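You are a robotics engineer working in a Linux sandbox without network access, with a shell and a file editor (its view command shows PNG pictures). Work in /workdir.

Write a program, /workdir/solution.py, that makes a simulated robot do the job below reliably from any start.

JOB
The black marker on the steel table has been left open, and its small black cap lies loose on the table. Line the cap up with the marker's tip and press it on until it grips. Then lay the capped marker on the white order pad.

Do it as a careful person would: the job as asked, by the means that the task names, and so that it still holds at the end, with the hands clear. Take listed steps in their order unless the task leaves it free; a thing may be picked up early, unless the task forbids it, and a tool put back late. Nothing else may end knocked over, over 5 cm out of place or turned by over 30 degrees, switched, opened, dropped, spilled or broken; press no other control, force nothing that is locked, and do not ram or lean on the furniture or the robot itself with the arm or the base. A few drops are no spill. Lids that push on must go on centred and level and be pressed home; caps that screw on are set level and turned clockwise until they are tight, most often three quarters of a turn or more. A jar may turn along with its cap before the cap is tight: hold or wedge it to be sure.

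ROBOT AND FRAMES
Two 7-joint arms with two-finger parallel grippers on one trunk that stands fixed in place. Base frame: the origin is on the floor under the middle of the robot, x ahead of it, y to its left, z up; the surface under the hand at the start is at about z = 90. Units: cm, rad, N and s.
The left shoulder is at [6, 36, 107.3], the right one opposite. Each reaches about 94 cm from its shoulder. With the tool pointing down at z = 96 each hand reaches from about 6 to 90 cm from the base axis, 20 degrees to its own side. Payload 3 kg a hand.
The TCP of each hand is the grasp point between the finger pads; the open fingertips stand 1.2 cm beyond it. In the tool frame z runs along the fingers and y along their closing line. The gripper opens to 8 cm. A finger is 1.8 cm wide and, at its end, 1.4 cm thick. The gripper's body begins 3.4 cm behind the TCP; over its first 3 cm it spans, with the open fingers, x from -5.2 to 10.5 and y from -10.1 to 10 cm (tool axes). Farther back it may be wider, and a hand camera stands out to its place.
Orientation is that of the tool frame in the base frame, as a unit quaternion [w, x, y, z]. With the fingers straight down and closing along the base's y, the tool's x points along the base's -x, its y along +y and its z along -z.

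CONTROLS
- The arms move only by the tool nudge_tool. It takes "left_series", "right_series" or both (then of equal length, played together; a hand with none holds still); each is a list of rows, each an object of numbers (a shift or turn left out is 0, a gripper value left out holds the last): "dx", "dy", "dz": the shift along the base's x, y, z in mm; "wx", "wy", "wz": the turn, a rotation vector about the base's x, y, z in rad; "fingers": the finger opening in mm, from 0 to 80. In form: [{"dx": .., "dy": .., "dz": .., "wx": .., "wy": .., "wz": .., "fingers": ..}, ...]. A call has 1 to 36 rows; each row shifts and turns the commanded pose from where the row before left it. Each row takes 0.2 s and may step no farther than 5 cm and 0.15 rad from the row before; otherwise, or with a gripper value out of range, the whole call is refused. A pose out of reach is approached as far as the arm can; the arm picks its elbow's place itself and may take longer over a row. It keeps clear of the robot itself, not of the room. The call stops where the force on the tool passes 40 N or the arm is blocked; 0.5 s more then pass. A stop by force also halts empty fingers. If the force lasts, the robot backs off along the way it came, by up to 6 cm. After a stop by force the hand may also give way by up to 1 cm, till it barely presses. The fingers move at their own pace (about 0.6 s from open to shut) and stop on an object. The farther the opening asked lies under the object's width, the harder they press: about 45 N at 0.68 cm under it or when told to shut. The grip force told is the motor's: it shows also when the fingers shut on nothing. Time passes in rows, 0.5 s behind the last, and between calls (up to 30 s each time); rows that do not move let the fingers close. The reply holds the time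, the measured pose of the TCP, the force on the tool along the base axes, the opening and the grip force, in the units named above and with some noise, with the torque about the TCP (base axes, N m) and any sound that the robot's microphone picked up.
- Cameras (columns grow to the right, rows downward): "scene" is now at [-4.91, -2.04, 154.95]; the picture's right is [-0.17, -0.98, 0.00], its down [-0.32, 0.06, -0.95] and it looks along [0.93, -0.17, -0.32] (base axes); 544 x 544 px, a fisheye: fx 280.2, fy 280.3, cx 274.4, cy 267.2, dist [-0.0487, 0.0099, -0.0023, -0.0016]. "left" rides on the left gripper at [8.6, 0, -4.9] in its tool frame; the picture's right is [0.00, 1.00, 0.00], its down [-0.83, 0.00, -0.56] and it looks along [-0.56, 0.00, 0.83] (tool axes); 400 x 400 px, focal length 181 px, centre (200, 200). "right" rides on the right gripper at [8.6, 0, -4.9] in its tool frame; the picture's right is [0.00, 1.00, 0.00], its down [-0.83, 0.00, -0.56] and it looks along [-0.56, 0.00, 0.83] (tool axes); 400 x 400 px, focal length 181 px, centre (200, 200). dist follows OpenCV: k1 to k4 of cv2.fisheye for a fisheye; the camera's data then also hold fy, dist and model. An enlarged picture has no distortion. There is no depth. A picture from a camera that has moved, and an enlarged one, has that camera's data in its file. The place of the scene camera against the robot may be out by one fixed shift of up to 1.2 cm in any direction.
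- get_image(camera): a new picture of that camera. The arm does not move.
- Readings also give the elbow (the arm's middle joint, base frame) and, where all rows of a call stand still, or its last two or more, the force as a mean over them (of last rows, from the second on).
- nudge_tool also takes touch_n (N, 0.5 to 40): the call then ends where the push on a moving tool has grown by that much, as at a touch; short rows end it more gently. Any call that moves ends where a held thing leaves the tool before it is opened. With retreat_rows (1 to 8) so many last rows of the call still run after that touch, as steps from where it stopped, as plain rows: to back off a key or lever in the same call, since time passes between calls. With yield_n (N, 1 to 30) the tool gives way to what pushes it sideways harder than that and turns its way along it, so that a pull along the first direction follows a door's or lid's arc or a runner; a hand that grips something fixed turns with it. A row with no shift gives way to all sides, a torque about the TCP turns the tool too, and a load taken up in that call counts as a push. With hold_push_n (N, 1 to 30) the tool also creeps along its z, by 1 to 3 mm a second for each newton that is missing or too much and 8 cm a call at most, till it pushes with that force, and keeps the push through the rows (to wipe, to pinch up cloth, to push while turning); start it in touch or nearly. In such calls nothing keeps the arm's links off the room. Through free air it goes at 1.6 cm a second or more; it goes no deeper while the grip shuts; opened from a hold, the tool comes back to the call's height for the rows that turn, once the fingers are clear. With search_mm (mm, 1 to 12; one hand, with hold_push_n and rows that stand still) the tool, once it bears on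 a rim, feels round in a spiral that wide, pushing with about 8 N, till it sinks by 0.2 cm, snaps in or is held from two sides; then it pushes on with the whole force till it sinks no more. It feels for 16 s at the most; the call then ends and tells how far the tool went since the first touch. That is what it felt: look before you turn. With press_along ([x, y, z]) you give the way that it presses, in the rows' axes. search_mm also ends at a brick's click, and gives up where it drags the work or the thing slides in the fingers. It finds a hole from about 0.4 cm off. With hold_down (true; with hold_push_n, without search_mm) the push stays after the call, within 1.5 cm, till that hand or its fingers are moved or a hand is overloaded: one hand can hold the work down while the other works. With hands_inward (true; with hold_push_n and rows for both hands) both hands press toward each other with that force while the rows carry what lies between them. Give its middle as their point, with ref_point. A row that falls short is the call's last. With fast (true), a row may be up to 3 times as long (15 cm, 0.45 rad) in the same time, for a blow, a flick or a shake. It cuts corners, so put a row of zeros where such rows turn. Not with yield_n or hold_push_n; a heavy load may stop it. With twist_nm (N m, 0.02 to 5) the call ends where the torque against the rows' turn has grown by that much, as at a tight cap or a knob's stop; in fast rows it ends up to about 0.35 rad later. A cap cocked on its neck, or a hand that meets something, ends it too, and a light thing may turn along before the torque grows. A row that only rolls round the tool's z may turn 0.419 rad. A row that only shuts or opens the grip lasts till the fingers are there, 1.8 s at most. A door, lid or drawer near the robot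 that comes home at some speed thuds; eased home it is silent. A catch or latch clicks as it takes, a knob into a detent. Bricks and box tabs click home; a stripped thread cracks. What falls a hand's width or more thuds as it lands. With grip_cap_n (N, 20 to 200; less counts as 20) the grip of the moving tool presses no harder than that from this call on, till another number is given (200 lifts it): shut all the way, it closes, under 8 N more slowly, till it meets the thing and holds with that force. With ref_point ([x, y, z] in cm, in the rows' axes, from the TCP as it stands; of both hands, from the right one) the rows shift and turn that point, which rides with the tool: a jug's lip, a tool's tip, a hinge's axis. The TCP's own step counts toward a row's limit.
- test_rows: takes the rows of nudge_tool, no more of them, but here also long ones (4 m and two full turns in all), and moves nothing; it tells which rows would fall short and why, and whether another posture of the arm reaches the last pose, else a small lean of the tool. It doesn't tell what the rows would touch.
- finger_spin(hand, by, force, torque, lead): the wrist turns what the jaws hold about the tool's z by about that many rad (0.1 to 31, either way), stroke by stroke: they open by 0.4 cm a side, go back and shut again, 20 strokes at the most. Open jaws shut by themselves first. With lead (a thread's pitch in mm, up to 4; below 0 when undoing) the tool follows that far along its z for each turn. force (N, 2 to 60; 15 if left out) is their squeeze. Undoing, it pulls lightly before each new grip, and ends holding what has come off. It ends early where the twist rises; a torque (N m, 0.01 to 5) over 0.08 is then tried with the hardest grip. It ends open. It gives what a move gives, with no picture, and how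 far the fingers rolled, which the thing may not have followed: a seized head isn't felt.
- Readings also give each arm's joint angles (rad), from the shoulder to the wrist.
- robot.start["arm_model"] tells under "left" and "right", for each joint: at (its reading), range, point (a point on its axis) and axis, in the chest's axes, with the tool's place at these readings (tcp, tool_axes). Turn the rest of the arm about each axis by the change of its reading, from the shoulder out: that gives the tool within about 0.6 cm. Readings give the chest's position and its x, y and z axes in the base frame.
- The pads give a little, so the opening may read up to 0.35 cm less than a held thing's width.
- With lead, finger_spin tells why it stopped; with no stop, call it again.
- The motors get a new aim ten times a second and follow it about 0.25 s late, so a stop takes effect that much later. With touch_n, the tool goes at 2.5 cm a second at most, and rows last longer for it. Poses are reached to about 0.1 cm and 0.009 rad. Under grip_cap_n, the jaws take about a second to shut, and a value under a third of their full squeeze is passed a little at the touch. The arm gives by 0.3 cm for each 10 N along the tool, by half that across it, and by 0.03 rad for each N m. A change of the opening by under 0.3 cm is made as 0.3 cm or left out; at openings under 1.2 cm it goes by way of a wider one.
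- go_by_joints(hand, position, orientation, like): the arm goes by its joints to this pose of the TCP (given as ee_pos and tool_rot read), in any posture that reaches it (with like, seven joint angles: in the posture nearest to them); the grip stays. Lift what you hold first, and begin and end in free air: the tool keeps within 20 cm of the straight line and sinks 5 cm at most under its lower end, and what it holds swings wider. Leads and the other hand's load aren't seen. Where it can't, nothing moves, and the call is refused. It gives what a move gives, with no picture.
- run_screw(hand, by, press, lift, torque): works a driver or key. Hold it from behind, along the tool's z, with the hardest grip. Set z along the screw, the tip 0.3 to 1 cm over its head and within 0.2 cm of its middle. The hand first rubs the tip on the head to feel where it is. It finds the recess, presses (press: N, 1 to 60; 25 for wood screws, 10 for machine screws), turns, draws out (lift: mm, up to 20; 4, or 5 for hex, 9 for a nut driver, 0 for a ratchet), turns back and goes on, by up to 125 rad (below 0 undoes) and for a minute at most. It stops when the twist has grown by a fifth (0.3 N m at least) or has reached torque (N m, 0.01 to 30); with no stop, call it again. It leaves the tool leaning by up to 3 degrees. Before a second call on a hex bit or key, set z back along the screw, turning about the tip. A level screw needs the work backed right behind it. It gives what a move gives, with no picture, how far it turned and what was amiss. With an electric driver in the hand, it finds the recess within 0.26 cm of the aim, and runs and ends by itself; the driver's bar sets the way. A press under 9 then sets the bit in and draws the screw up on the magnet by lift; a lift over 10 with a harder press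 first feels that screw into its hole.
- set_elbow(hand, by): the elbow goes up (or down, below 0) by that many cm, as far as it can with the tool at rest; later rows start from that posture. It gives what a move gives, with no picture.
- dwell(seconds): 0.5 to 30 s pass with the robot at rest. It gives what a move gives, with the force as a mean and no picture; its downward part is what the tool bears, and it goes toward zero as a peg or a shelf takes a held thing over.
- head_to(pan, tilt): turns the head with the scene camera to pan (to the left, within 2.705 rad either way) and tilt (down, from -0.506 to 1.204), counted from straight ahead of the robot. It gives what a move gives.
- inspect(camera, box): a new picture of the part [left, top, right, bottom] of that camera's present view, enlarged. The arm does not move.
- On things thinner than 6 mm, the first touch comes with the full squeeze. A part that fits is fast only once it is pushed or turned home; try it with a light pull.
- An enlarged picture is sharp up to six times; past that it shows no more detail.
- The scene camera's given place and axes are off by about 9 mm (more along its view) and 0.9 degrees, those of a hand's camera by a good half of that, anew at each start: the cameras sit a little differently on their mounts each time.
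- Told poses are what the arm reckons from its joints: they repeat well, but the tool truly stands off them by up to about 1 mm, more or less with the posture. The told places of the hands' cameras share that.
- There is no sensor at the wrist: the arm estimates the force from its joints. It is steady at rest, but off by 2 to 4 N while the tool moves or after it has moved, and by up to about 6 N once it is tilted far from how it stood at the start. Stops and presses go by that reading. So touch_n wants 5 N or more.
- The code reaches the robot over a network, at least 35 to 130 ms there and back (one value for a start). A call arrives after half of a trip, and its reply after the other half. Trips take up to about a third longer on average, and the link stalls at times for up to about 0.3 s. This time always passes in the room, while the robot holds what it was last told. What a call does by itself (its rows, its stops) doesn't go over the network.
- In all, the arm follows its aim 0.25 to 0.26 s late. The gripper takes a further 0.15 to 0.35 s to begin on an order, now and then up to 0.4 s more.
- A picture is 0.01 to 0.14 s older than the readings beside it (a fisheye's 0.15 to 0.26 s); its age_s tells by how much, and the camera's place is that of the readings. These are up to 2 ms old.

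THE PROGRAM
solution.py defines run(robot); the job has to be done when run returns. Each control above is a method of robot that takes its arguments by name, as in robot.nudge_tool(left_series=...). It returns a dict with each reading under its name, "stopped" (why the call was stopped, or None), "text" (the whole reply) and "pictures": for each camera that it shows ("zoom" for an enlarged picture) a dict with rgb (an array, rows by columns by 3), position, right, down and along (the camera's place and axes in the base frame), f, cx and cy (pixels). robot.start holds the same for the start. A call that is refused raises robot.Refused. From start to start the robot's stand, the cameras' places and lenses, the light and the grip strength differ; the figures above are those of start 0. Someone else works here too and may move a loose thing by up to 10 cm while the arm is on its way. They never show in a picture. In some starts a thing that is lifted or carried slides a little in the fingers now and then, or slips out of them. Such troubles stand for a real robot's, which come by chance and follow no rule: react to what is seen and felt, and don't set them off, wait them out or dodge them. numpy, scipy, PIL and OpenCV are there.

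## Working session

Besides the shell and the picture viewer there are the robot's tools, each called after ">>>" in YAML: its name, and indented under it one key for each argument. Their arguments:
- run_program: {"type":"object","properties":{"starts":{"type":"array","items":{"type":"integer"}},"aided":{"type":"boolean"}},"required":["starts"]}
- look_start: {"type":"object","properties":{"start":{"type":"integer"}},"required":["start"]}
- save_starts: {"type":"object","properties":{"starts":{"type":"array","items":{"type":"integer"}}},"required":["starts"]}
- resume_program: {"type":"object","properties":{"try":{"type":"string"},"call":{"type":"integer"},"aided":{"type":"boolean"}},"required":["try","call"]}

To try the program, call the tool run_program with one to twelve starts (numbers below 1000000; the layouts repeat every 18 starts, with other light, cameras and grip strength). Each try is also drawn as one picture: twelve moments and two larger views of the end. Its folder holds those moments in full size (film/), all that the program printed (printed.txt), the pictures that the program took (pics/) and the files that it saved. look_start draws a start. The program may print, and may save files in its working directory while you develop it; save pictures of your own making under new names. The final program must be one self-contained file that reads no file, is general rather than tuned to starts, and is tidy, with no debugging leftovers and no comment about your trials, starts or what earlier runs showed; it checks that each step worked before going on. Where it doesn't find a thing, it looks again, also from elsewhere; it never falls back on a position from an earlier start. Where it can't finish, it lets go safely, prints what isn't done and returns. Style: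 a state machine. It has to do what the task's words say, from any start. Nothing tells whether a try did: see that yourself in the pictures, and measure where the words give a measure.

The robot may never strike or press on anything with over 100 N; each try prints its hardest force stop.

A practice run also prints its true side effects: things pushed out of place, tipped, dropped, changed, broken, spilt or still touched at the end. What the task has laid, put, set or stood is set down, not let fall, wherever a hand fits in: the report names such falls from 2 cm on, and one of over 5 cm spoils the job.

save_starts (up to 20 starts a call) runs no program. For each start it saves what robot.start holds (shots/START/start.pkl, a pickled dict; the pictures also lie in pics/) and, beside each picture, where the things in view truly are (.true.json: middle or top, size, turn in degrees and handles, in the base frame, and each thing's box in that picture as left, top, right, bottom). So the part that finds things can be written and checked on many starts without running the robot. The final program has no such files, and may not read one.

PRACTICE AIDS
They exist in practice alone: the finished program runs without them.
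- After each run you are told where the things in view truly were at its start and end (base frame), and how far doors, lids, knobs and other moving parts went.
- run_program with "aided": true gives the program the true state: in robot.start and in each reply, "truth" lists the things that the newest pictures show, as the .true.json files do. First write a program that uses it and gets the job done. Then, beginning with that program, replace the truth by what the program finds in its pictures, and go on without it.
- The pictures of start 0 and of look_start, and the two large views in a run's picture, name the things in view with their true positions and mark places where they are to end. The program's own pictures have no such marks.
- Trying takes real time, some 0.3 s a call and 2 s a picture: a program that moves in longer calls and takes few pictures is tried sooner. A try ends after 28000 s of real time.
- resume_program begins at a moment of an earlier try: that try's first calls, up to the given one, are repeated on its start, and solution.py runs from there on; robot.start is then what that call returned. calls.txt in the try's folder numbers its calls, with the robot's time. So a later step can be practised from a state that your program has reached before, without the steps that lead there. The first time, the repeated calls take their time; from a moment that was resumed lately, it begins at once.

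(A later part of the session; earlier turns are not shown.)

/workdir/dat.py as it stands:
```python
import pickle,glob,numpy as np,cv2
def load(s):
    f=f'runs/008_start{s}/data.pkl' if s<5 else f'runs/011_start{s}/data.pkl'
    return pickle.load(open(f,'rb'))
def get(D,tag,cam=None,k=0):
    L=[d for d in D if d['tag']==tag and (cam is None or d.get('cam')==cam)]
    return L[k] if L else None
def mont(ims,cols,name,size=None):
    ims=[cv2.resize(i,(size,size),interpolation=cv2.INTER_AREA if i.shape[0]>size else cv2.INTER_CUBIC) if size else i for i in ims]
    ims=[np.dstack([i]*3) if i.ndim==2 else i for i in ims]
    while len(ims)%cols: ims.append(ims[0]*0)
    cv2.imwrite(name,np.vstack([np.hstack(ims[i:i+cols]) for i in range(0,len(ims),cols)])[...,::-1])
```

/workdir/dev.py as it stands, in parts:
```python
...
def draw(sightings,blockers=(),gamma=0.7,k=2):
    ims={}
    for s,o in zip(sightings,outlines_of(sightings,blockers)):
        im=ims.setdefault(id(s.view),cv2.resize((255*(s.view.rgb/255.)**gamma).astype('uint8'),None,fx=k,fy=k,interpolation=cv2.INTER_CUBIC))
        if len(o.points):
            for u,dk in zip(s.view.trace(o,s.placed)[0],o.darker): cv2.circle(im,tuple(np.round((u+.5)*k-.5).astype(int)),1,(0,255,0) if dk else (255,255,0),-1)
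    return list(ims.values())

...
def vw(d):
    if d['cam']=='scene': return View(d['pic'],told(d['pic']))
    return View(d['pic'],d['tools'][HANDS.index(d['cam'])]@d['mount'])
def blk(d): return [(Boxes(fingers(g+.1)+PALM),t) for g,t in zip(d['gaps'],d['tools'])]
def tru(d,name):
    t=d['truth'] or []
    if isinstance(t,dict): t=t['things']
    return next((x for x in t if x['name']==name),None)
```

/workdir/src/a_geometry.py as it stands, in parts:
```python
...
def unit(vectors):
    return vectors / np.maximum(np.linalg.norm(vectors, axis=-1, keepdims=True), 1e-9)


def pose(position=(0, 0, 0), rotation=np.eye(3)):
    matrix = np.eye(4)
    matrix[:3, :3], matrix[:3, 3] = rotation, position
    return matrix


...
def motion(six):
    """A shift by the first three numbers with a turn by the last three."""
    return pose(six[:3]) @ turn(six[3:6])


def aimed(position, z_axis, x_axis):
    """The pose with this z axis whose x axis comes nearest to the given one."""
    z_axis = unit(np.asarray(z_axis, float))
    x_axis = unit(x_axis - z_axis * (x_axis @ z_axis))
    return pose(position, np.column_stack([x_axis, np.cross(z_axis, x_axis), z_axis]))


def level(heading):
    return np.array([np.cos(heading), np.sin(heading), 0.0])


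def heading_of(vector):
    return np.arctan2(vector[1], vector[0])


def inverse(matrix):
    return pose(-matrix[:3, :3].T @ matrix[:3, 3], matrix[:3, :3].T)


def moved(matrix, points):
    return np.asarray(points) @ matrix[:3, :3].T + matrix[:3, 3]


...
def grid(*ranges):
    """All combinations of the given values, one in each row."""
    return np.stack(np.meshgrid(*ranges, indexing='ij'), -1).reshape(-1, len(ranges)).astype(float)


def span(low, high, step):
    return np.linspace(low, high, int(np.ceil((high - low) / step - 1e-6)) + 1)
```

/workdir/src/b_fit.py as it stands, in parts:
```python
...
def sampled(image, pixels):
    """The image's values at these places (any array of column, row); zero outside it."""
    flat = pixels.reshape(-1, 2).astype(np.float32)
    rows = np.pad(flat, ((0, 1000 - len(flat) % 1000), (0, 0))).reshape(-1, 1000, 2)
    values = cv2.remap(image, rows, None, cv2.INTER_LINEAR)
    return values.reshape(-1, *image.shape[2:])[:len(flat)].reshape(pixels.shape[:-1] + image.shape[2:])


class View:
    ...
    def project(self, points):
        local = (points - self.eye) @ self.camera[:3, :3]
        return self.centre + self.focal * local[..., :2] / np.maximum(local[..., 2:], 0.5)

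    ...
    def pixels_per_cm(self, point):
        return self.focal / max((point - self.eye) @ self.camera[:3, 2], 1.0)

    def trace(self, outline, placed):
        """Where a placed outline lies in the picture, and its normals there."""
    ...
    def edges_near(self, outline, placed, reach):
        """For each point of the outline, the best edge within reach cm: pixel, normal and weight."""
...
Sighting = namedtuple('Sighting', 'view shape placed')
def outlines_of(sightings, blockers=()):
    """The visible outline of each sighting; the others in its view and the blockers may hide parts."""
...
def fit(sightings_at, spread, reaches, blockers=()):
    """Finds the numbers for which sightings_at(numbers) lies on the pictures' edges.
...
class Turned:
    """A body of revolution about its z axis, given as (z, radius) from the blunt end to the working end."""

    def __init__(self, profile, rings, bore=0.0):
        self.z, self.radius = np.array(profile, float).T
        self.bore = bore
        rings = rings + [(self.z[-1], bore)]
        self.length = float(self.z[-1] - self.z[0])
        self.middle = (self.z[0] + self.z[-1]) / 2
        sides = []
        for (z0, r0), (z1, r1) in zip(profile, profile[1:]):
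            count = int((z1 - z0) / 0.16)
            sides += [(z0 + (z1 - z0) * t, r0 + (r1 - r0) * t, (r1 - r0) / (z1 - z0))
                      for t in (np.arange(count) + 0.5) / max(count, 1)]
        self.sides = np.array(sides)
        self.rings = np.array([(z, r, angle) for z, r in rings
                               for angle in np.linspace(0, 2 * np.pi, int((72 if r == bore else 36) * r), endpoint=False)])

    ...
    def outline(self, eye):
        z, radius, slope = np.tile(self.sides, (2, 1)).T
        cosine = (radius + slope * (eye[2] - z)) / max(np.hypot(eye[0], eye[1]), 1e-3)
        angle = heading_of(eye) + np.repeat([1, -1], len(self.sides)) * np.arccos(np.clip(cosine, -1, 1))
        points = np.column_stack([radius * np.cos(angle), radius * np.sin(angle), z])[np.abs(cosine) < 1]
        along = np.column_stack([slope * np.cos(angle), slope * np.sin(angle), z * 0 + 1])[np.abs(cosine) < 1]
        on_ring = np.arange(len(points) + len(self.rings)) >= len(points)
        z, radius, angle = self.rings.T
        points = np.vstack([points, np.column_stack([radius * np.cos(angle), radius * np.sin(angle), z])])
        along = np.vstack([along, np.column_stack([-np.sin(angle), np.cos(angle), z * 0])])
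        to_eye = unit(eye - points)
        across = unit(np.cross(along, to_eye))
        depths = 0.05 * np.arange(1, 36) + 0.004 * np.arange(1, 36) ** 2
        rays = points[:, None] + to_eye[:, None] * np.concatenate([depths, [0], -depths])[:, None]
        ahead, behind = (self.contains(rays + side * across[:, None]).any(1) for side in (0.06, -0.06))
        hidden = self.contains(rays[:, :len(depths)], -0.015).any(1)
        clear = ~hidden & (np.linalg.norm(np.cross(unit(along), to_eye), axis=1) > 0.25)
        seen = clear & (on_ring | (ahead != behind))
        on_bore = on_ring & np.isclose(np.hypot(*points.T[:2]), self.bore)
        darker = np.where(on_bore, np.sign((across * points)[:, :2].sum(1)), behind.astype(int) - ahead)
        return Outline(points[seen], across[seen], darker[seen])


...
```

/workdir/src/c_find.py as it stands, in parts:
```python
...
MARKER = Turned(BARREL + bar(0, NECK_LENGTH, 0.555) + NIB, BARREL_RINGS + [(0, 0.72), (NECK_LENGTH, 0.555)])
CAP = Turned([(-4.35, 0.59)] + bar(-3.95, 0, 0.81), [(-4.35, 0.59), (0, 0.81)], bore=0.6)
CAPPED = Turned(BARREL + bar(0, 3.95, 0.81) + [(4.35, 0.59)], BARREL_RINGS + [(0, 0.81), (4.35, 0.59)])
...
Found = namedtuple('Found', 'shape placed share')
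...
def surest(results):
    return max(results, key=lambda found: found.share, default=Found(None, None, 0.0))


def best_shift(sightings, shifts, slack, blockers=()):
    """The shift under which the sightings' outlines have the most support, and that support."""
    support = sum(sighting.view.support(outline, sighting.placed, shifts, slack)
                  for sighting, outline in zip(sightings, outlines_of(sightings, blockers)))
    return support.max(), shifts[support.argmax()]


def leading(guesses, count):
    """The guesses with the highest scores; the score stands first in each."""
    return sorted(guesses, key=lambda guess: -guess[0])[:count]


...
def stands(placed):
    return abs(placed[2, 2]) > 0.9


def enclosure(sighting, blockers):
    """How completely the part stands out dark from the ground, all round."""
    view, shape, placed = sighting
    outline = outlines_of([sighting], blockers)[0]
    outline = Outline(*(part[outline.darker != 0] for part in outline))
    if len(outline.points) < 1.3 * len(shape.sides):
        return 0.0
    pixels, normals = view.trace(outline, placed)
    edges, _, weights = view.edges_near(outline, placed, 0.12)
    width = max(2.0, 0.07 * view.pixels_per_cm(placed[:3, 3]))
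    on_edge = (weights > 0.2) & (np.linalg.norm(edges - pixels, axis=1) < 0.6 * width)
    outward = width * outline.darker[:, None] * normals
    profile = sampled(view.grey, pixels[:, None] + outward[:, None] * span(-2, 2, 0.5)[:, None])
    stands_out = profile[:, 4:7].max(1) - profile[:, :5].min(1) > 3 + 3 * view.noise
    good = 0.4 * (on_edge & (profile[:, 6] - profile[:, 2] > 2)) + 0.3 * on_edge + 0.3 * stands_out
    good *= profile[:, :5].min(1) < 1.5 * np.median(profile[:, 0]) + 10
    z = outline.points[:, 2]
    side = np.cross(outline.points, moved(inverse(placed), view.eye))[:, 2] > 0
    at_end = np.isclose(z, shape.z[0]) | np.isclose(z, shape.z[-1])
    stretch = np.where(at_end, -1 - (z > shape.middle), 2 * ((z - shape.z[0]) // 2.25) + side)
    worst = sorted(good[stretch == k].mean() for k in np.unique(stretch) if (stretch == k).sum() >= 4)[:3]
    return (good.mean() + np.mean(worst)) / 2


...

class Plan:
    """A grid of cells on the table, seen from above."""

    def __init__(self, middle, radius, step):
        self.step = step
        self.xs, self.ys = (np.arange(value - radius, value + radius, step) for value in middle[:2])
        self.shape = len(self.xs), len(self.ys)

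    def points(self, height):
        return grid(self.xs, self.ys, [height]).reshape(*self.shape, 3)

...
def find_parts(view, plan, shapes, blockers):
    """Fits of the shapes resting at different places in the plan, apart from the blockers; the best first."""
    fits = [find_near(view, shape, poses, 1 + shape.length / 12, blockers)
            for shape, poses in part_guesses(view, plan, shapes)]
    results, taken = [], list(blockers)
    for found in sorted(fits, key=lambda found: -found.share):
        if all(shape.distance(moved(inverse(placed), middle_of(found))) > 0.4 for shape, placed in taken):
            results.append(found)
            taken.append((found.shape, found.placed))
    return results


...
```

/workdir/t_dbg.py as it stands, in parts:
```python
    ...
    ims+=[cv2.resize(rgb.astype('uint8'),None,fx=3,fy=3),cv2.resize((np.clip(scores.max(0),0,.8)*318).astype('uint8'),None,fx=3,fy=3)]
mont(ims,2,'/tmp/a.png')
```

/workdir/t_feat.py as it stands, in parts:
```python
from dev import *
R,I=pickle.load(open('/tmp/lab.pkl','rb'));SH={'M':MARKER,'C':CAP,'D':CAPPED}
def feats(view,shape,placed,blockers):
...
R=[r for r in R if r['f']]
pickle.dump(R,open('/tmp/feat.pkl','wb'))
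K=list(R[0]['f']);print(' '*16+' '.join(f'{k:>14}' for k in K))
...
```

```bash
cd /workdir; cat > t_sc.py <<'E'
from dev import *
import sys
R=pickle.load(open('/tmp/feat.pkl','rb'));I=pickle.load(open('/tmp/lab.pkl','rb'))[1];SH={'M':MARKER,'C':CAP,'D':CAPPED}
def sc(f):
    inn=f['on'] if np.isnan(f['inn']) else f['inn']
    e=.65*f['on']+.15*f['onw']+.2*inn
    g=min(1,(.5*f['far']+.5*f['farmin'])/.9)*np.clip(1-(f['chroma']-.3),0,1)*np.clip(1-1.0*(f['dev']-.2),0,1)*np.clip(1-3*(f['colvar']-.06),0,1)*min(1,f['vis']/.7)*np.clip(1-.1*(f['dz']-.9),0,1)
    return e*g
for r in R: r['sc']=sc(r['f'])
ims=[]
for s,lab in ('MT','MR','MW','MF','DT','DR','DW','DF','CT','CL','CR','CW','CF'):
  for wide in (0,1):
    L=sorted([r for r in R if r['s']==s and r['lab']==lab and (r['ppc']<9)==wide],key=lambda r:r['sc'])
    if not L: continue
    print(s,lab,'wide' if wide else 'zoom',len(L),np.percentile([r['sc'] for r in L],[0,5,20,50,90,99,100]))
    if not wide and s+lab in ('MT','CF','CT','MW','MR'):
        for r in (L[:6] if s+lab=='MT' else L[:3] if lab=='T' else L[::-1][:9] if lab=='F' else L[::-1][:3]):
            d=I[r['key']];im=draw([Sighting(vw(d),SH[r['s']],r['placed'])],blk(d),k=1)[0];cv2.putText(im,f"{s}{lab} {r['sc']:.2f} {r['key']}",(3,20),0,.6,(255,0,0),2);ims.append(im)
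mont(ims,6,'/tmp/a.png',300)
E
python t_sc.py
```

```text
M T zoom 77 [0.28 0.43 0.7  0.8  0.93 0.95 0.95]
M T wide 39 [0.64 0.66 0.83 0.86 0.91 0.94 0.95]
M R zoom 22 [0.28 0.29 0.35 0.46 0.64 0.92 0.94]
M W zoom 103 [0.01 0.07 0.47 0.54 0.67 0.7  0.73]
M W wide 48 [0.44 0.52 0.57 0.6  0.68 0.7  0.71]
M F zoom 76 [0.   0.   0.   0.03 0.49 0.59 0.62]
M F wide 160 [0.   0.   0.03 0.38 0.59 0.68 0.69]
D T zoom 13 [0.69 0.72 0.77 0.81 0.87 0.89 0.89]
D T wide 1 [0.77 0.77 0.77 0.77 0.77 0.77 0.77]
D R zoom 13 [0.65 0.65 0.67 0.71 0.74 0.74 0.74]
D R wide 1 [0.69 0.69 0.69 0.69 0.69 0.69 0.69]
D F zoom 1 [0.27 0.27 0.27 0.27 0.27 0.27 0.27]
C T zoom 54 [0.41 0.73 0.85 0.91 0.94 0.97 1.  ]
C T wide 23 [0.87 0.88 0.91 0.95 0.97 0.97 0.97]
C L zoom 14 [0.68 0.69 0.71 0.85 0.93 0.95 0.95]
C R zoom 12 [0.68 0.69 0.7  0.77 0.86 0.88 0.88]
C W zoom 49 [0.21 0.33 0.36 0.39 0.48 0.73 0.73]
C W wide 4 [0.44 0.44 0.44 0.45 0.53 0.55 0.56]
C F zoom 902 [0.   0.   0.07 0.35 0.6  0.96 0.99]
C F wide 1149 [0.   0.05 0.24 0.46 0.71 0.88 0.96]
```

View /tmp/a.png

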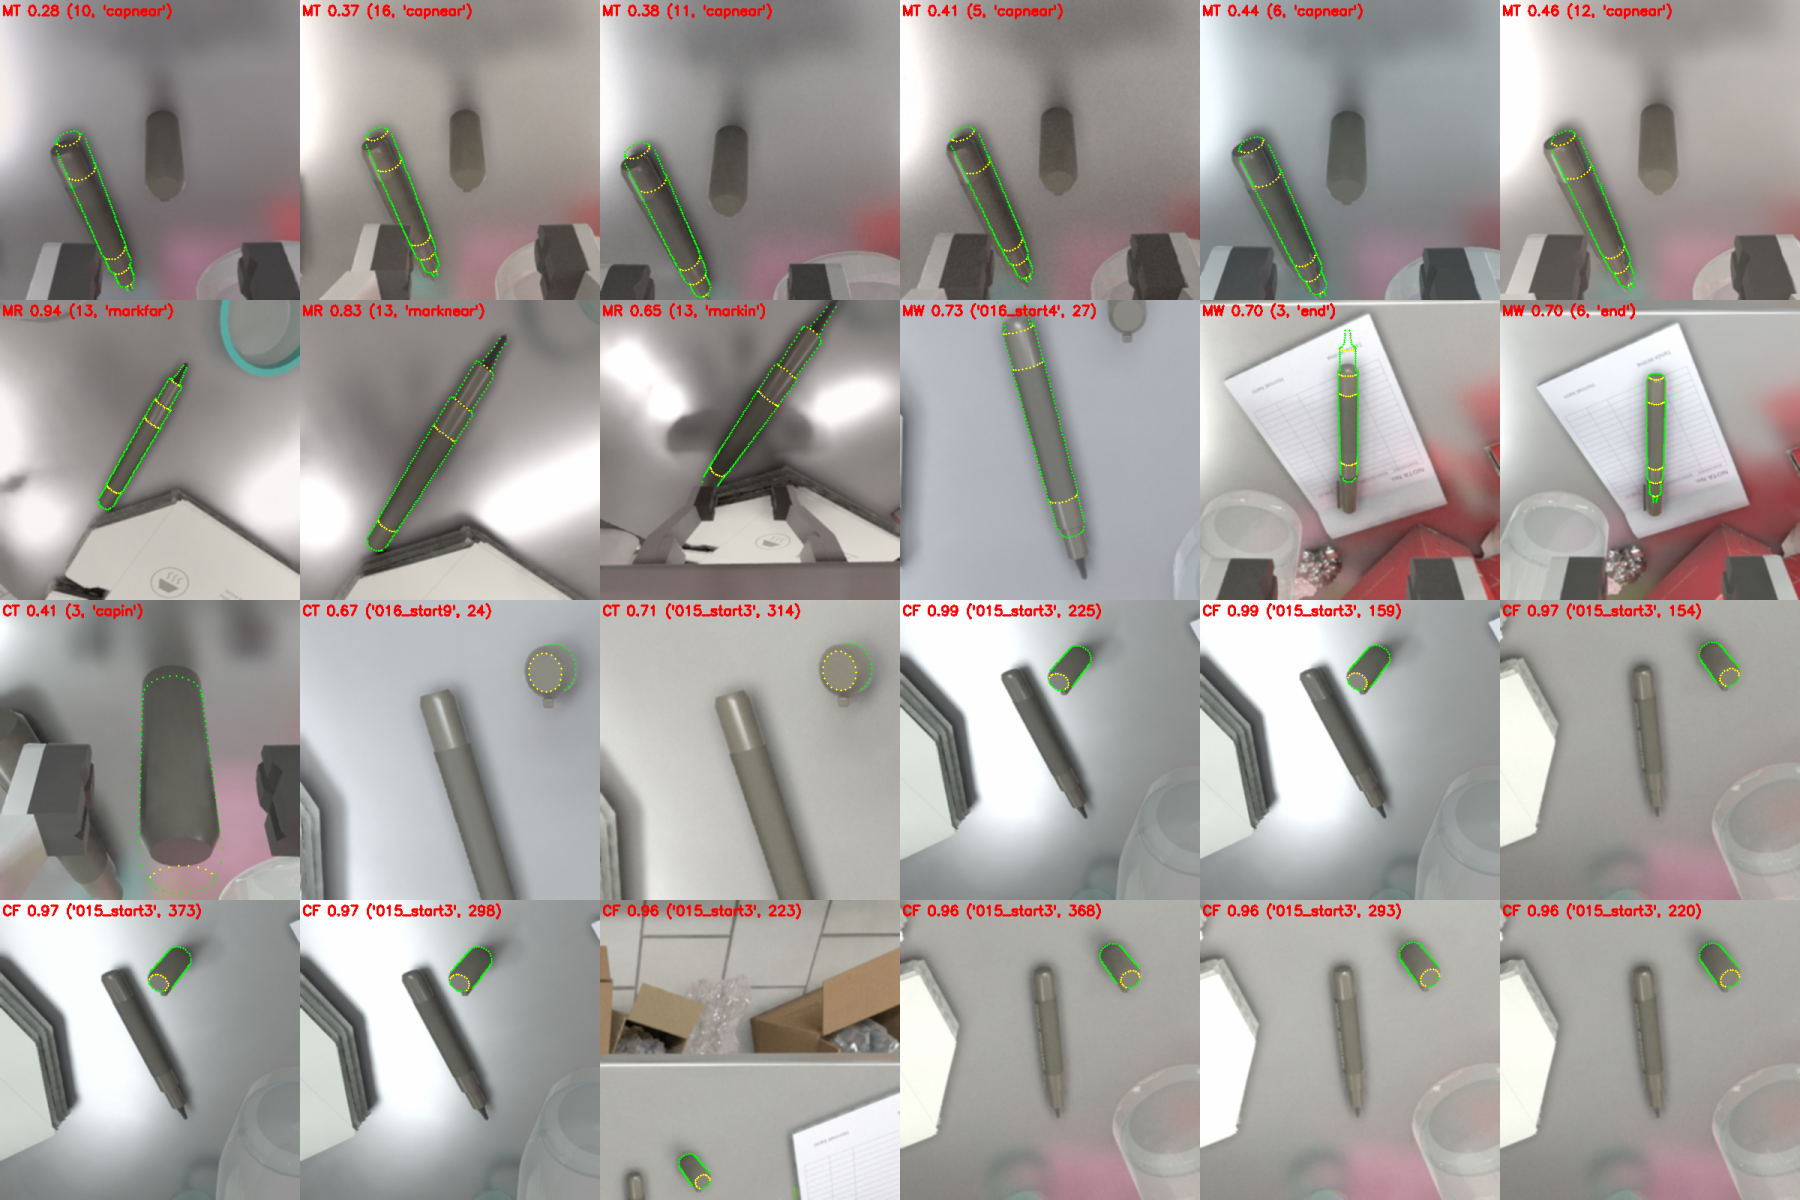

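```bash
cd /workdir; python - <<'E'
s=open('src/c_find.py').read()
a=s.index('def enclosure(');b=s.index('class Plan:')
s=s[:a]+'''def likeness(sighting, blockers):
    """How much the picture looks like the part: edges all along its outline, dark grey within, lighter round it."""
    view, shape, placed = sighting
    eye = moved(inverse(placed), view.eye)
    outline = outlines_of([sighting], blockers)[0]
    z, radius = outline.points[:, 2], np.hypot(*outline.points.T[:2])
    border = (outline.darker != 0) & ~np.isclose(radius, shape.bore)
    if border.sum() < 12:
        return 0.0
    pixels, normals = view.trace(outline, placed)
    edges, _, weights = view.edges_near(outline, placed, 0.12)
    scale = view.pixels_per_cm(placed[:3, 3])
    on_edge = (np.linalg.norm(edges - pixels, axis=1) < max(1.2, 0.045 * scale)) * np.minimum(1, weights / 0.35)
    at_end = np.isclose(z, shape.z[0]) | np.isclose(z, shape.z[-1])
    stretch = np.where(at_end, -1 - (z > shape.middle), 2 * ((z - shape.z[0]) // 2.25) + (np.cross(outline.points, eye)[:, 2] > 0))
    stretches = [on_edge[border & (stretch == k)] for k in np.unique(stretch)]
    worst = sorted(part.mean() for part in stretches if len(part) >= 4)[:3]

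    def colours(depths):
        outward = scale * (outline.darker[:, None] * normals)[:, None] * depths[..., None]
        return np.log(sampled(view.rgb, (pixels[:, None] + outward)[border]) + 8)

    inside = colours(-radius[:, None] * [0.25, 0.5, 0.8])
    shade = np.median(inside)
    lighter_round = (colours(span(0.75, 1.35, 0.2)).mean(2) > shade + 0.1).mean() / 0.9
    grey = 1.35 - np.ptp(inside, axis=2).mean()
    even = 1.2 - np.abs(np.median(inside.mean(2), axis=1) - shade).mean()
    in_view = len(z) / len(shape.outline(eye).points) / 0.7
    return (0.8 * on_edge.mean() + 0.2 * np.mean(worst or [0])) * np.clip([lighter_round, grey, even, in_view], 0, 1).prod()


def settle(view, shape, placed, doubt, blockers):
    """Fits a resting part to the picture, starting from a pose that is right to within doubt cm."""
    pixel = 1 / view.pixels_per_cm(placed[:3, 3])

    def at(numbers):
        tilt = motion([0, 0, 0, numbers[3], numbers[4], 0])
        return pose(numbers[:3]) @ placed @ pose(shape.middle * Z) @ tilt @ pose(-shape.middle * Z)

    tilts = [0.01, 0.01] if stands(placed) else [0.2, 0.1 / shape.length]
    numbers, _ = fit(lambda n: [Sighting(view, shape, at(n))], [1, 1, 0.5] + tilts,
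                     (doubt + 2 * pixel, 0.6 * doubt + pixel, 0.3 * doubt + pixel, 0.04), blockers)
    return Found(shape, at(numbers), likeness(Sighting(view, shape, at(numbers)), blockers))


def find_near(view, shape, poses, radius, blockers):
    """The best fit of a resting part within radius of any of the given poses."""
    def shifted(placed, shifts, slack):
        support, shift = best_shift([Sighting(view, shape, placed)], shifts, slack, blockers)
        return support, pose(shift) @ placed

    slack = max(0.1, radius / 12)
    around = grid(span(-radius, radius, slack), span(-radius, radius, slack), [0])
    results = []
    for _, placed in leading([shifted(placed, around, slack) for placed in poses], 2):
        results.append(settle(view, shape, placed, 0.3, blockers))
        placed = results[-1].placed
        if not stands(placed) and results[-1].share > 0.15:
            lengthwise = span(-3, 3, 0.04)[:, None] * placed[:3, 2]
            results.append(settle(view, shape, shifted(placed, lengthwise, 0.04)[1], 0.3, blockers))
    return surest(results)


def polished(view, found, blockers):
    """Tries a fit again from places close by, since a shadow can pass for the part's border."""
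    for distance in (0.25, 0.12):
        shifts = [distance * level(heading_of(found.placed[:3, 1]) + k * np.pi / 2) for k in range(4)]
        found = surest([found] + [settle(view, found.shape, pose(shift) @ found.placed, 0.1, blockers) for shift in shifts])
    return found


def reversed_pose(part):
    return part.placed @ aimed(2 * part.shape.middle * Z, -Z, X)


def shows_bore(view, cap):
    """Whether the end of a lying cap that faces the camera is much darker than its wall."""
    toward = moved(inverse(cap.placed), view.eye)
    end = CAP.z[-1] if toward[2] > CAP.middle else CAP.z[0]
    disc = grid(span(-0.3, 0.3, 0.1), span(-0.3, 0.3, 0.1), [end])
    wall = grid([0.8], span(-0.4, 0.4, 0.1), span(-3.3, -1, 0.2))
    end_shade, wall_shade = (np.median(sampled(view.grey, view.project(moved(cap.placed, part)))) for part in (disc, wall))
    return end_shade / wall_shade


'''+s[b:]
s=s.replace('''            results.append(found)
            taken.append((found.shape, found.placed))
    return results
''','''            results.append(polished(view, found, blockers) if found.share > 0.25 and len(results) < 2 else found)
            taken.append((found.shape, found.placed))
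    return sorted(results, key=lambda found: -found.share)
''')
s=s.replace("[(-4.35, 0.59), (0, 0.81)], bore=0.6)","[(-4.35, 0.59), (0, 0.81)], bore=0.6, blunt=[(-3.95, 0.81)])")
open('src/c_find.py','w').write(s)
s=open('src/b_fit.py').read()
s=s.replace('''    """A body of revolution about its z axis, given as (z, radius) from the blunt end to the working end."""

    def __init__(self, profile, rings, bore=0.0):''','''    """A body of revolution about its z axis, given as (z, radius) from the rear end to the working end.

    Its rings show as lines wherever they are in view, its blunt rings only against the background.
    """

    def __init__(self, profile, rings, bore=0.0, blunt=()):''')
s=s.replace('''        rings = rings + [(self.z[-1], bore)]
''','')
s=s.replace('''        self.rings = np.array([(z, r, angle) for z, r in rings
''','''        self.rings = np.array([(z, r, angle, (z, r) not in blunt) for z, r in [*rings, *blunt, (self.z[-1], bore)]
''')
s=s.replace('''        on_ring = np.arange(len(points) + len(self.rings)) >= len(points)
        z, radius, angle = self.rings.T
''','''        z, radius, angle, sharp = self.rings.T
        on_ring = np.append(np.zeros(len(points), bool), sharp > 0)
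''')
open('src/b_fit.py','w').write(s)
E
cat > t_sc2.py <<'E'
from dev import *
import sys,collections
R,I=pickle.load(open('/tmp/lab.pkl','rb'));SH={'M':MARKER,'C':CAP,'D':CAPPED}
for r in R:
    mid=moved(r['placed'],SH[r['s']].middle*Z)
    if r['key'][0]=='015_start3' and r['s']=='C' and np.linalg.norm(mid[:2]-[62.1,-11])<2.5: r['lab']='X'
    if r['key'][0]=='015_start3' and r['s']=='M' and np.linalg.norm(mid[:2]-[69.3,-14.5])<7: r['lab']='X'
    if r['key'][0]==13 and r['s']=='M': r['lab']={'T':'R','R':'T'}.get(r['lab'],r['lab'])
    if r['s']=='C' and not tru(I[r['key']],'marker') and str(r['key'][0])[:3] in ('015','016') and r['lab']=='F': r['lab']='G'
R=[r for r in R if r['lab'] in 'TLR' or (r['lab']!='X' and (r['share']>.5 or r['share']==0))]
R=sorted(R,key=lambda r:str(r['key']));part=int(sys.argv[1]);R=R[:len(R)//2] if part==0 else R[len(R)//2:]
last=None
for r in R:
    if r['key']!=last: d=I[r['key']];V=vw(d);B=blk(d);last=r['key']
    f=Found(SH[r['s']],r['placed'],likeness(Sighting(V,SH[r['s']],r['placed']),B));r['s0']=f.share
    if f.share>.55 or r['lab'] in 'TL': f=polished(V,f,B)
    r['sc'],r['p2']=f.share,f.placed
    if r['s']=='C' and r['lab'] in 'LR': r['bore']=shows_bore(V,f);r['ang']=unit(moved(inverse(f.placed),V.eye)-CAP.middle*Z)[2]
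pickle.dump(R,open(f'/tmp/sc{part}.pkl','wb'))
E
cat > t_sc3.py <<'E'
from dev import *
R=pickle.load(open('/tmp/sc0.pkl','rb'))+pickle.load(open('/tmp/sc1.pkl','rb'));I=pickle.load(open('/tmp/lab.pkl','rb'))[1];SH={'M':MARKER,'C':CAP,'D':CAPPED};ims=[]
for s,lab in ('MT','MR','MW','MF','DT','DR','DW','DF','CT','CL','CR','CW','CF','CG'):
  for wide in (0,1):
    L=sorted([r for r in R if r['s']==s and r['lab']==lab and (r['ppc']<9)==wide],key=lambda r:r['sc'])
    if not L: continue
    print(s,lab,'wide' if wide else 'zoom',len(L),np.percentile([r['sc'] for r in L],[0,5,20,50,90,99,100]))
    if not wide and s+lab in ('MT','CF','CT','CG','CL'):
        for r in (L[:6] if s+lab=='MT' else L[:3] if lab in 'TL' else L[::-1][:6]):
            d=I[r['key']];im=draw([Sighting(vw(d),SH[r['s']],r['p2'])],blk(d),k=1)[0];cv2.putText(im,f"{s}{lab} {r['sc']:.2f} {r['key']}",(3,20),0,.6,(255,0,0),2);ims.append(im)
print([(round(r['ang'],2),round(float(r['bore']),2)) for r in R if r['lab']=='L'])
mont(ims,6,'/tmp/a.png',280)
E
export OMP_NUM_THREADS=1; time (python t_sc2.py 0 & python t_sc2.py 1; wait); python t_sc3.py | sed 's/np.float64//g'
```

```text
M T zoom 68 [0.4  0.53 0.73 0.84 0.94 0.95 0.96]
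M T wide 8 [0.85 0.85 0.87 0.89 0.91 0.92 0.92]
M R zoom 13 [0.29 0.3  0.33 0.47 0.6  0.63 0.63]
M W zoom 72 [0.01 0.06 0.27 0.57 0.66 0.71 0.74]
M W wide 14 [0.6  0.6  0.62 0.64 0.7  0.71 0.71]
M F zoom 50 [0.   0.01 0.04 0.07 0.53 0.69 0.74]
M F wide 99 [0.01 0.04 0.14 0.52 0.7  0.74 0.75]
D T zoom 13 [0.69 0.71 0.74 0.79 0.86 0.92 0.92]
D T wide 1 [0.78 0.78 0.78 0.78 0.78 0.78 0.78]
D R zoom 13 [0.66 0.68 0.71 0.76 0.8  0.82 0.82]
D R wide 1 [0.73 0.73 0.73 0.73 0.73 0.73 0.73]
D F zoom 1 [0.39 0.39 0.39 0.39 0.39 0.39 0.39]
C T zoom 46 [0.79 0.85 0.92 0.94 0.98 1.   1.  ]
C T wide 6 [0.87 0.88 0.93 0.94 0.95 0.96 0.96]
C L zoom 14 [0.68 0.7  0.73 0.82 0.9  0.93 0.93]
C R zoom 12 [0.7  0.72 0.75 0.81 0.88 0.92 0.93]
C W zoom 36 [0.09 0.35 0.38 0.42 0.53 0.75 0.78]
C W wide 3 [0.45 0.45 0.45 0.46 0.48 0.48 0.48]
C F zoom 692 [0.   0.   0.06 0.4  0.66 0.76 0.85]
C F wide 975 [0.   0.12 0.31 0.5  0.76 0.88 0.91]
[((0.26), 0.8), ((0.24), 0.56), ((0.25), 0.31), ((0.49), 0.5), ((0.45), 0.42), ((0.59), 0.3), ((0.27), 0.82), ((0.24), 0.53), ((0.41), 0.37), ((0.24), 0.35), ((0.48), 0.47), ((0.47), 0.37), ((0.53), 0.31), ((0.61), 0.24)]
real	1m35.108s
user	2m48.749s
sys	0m0.402s
```

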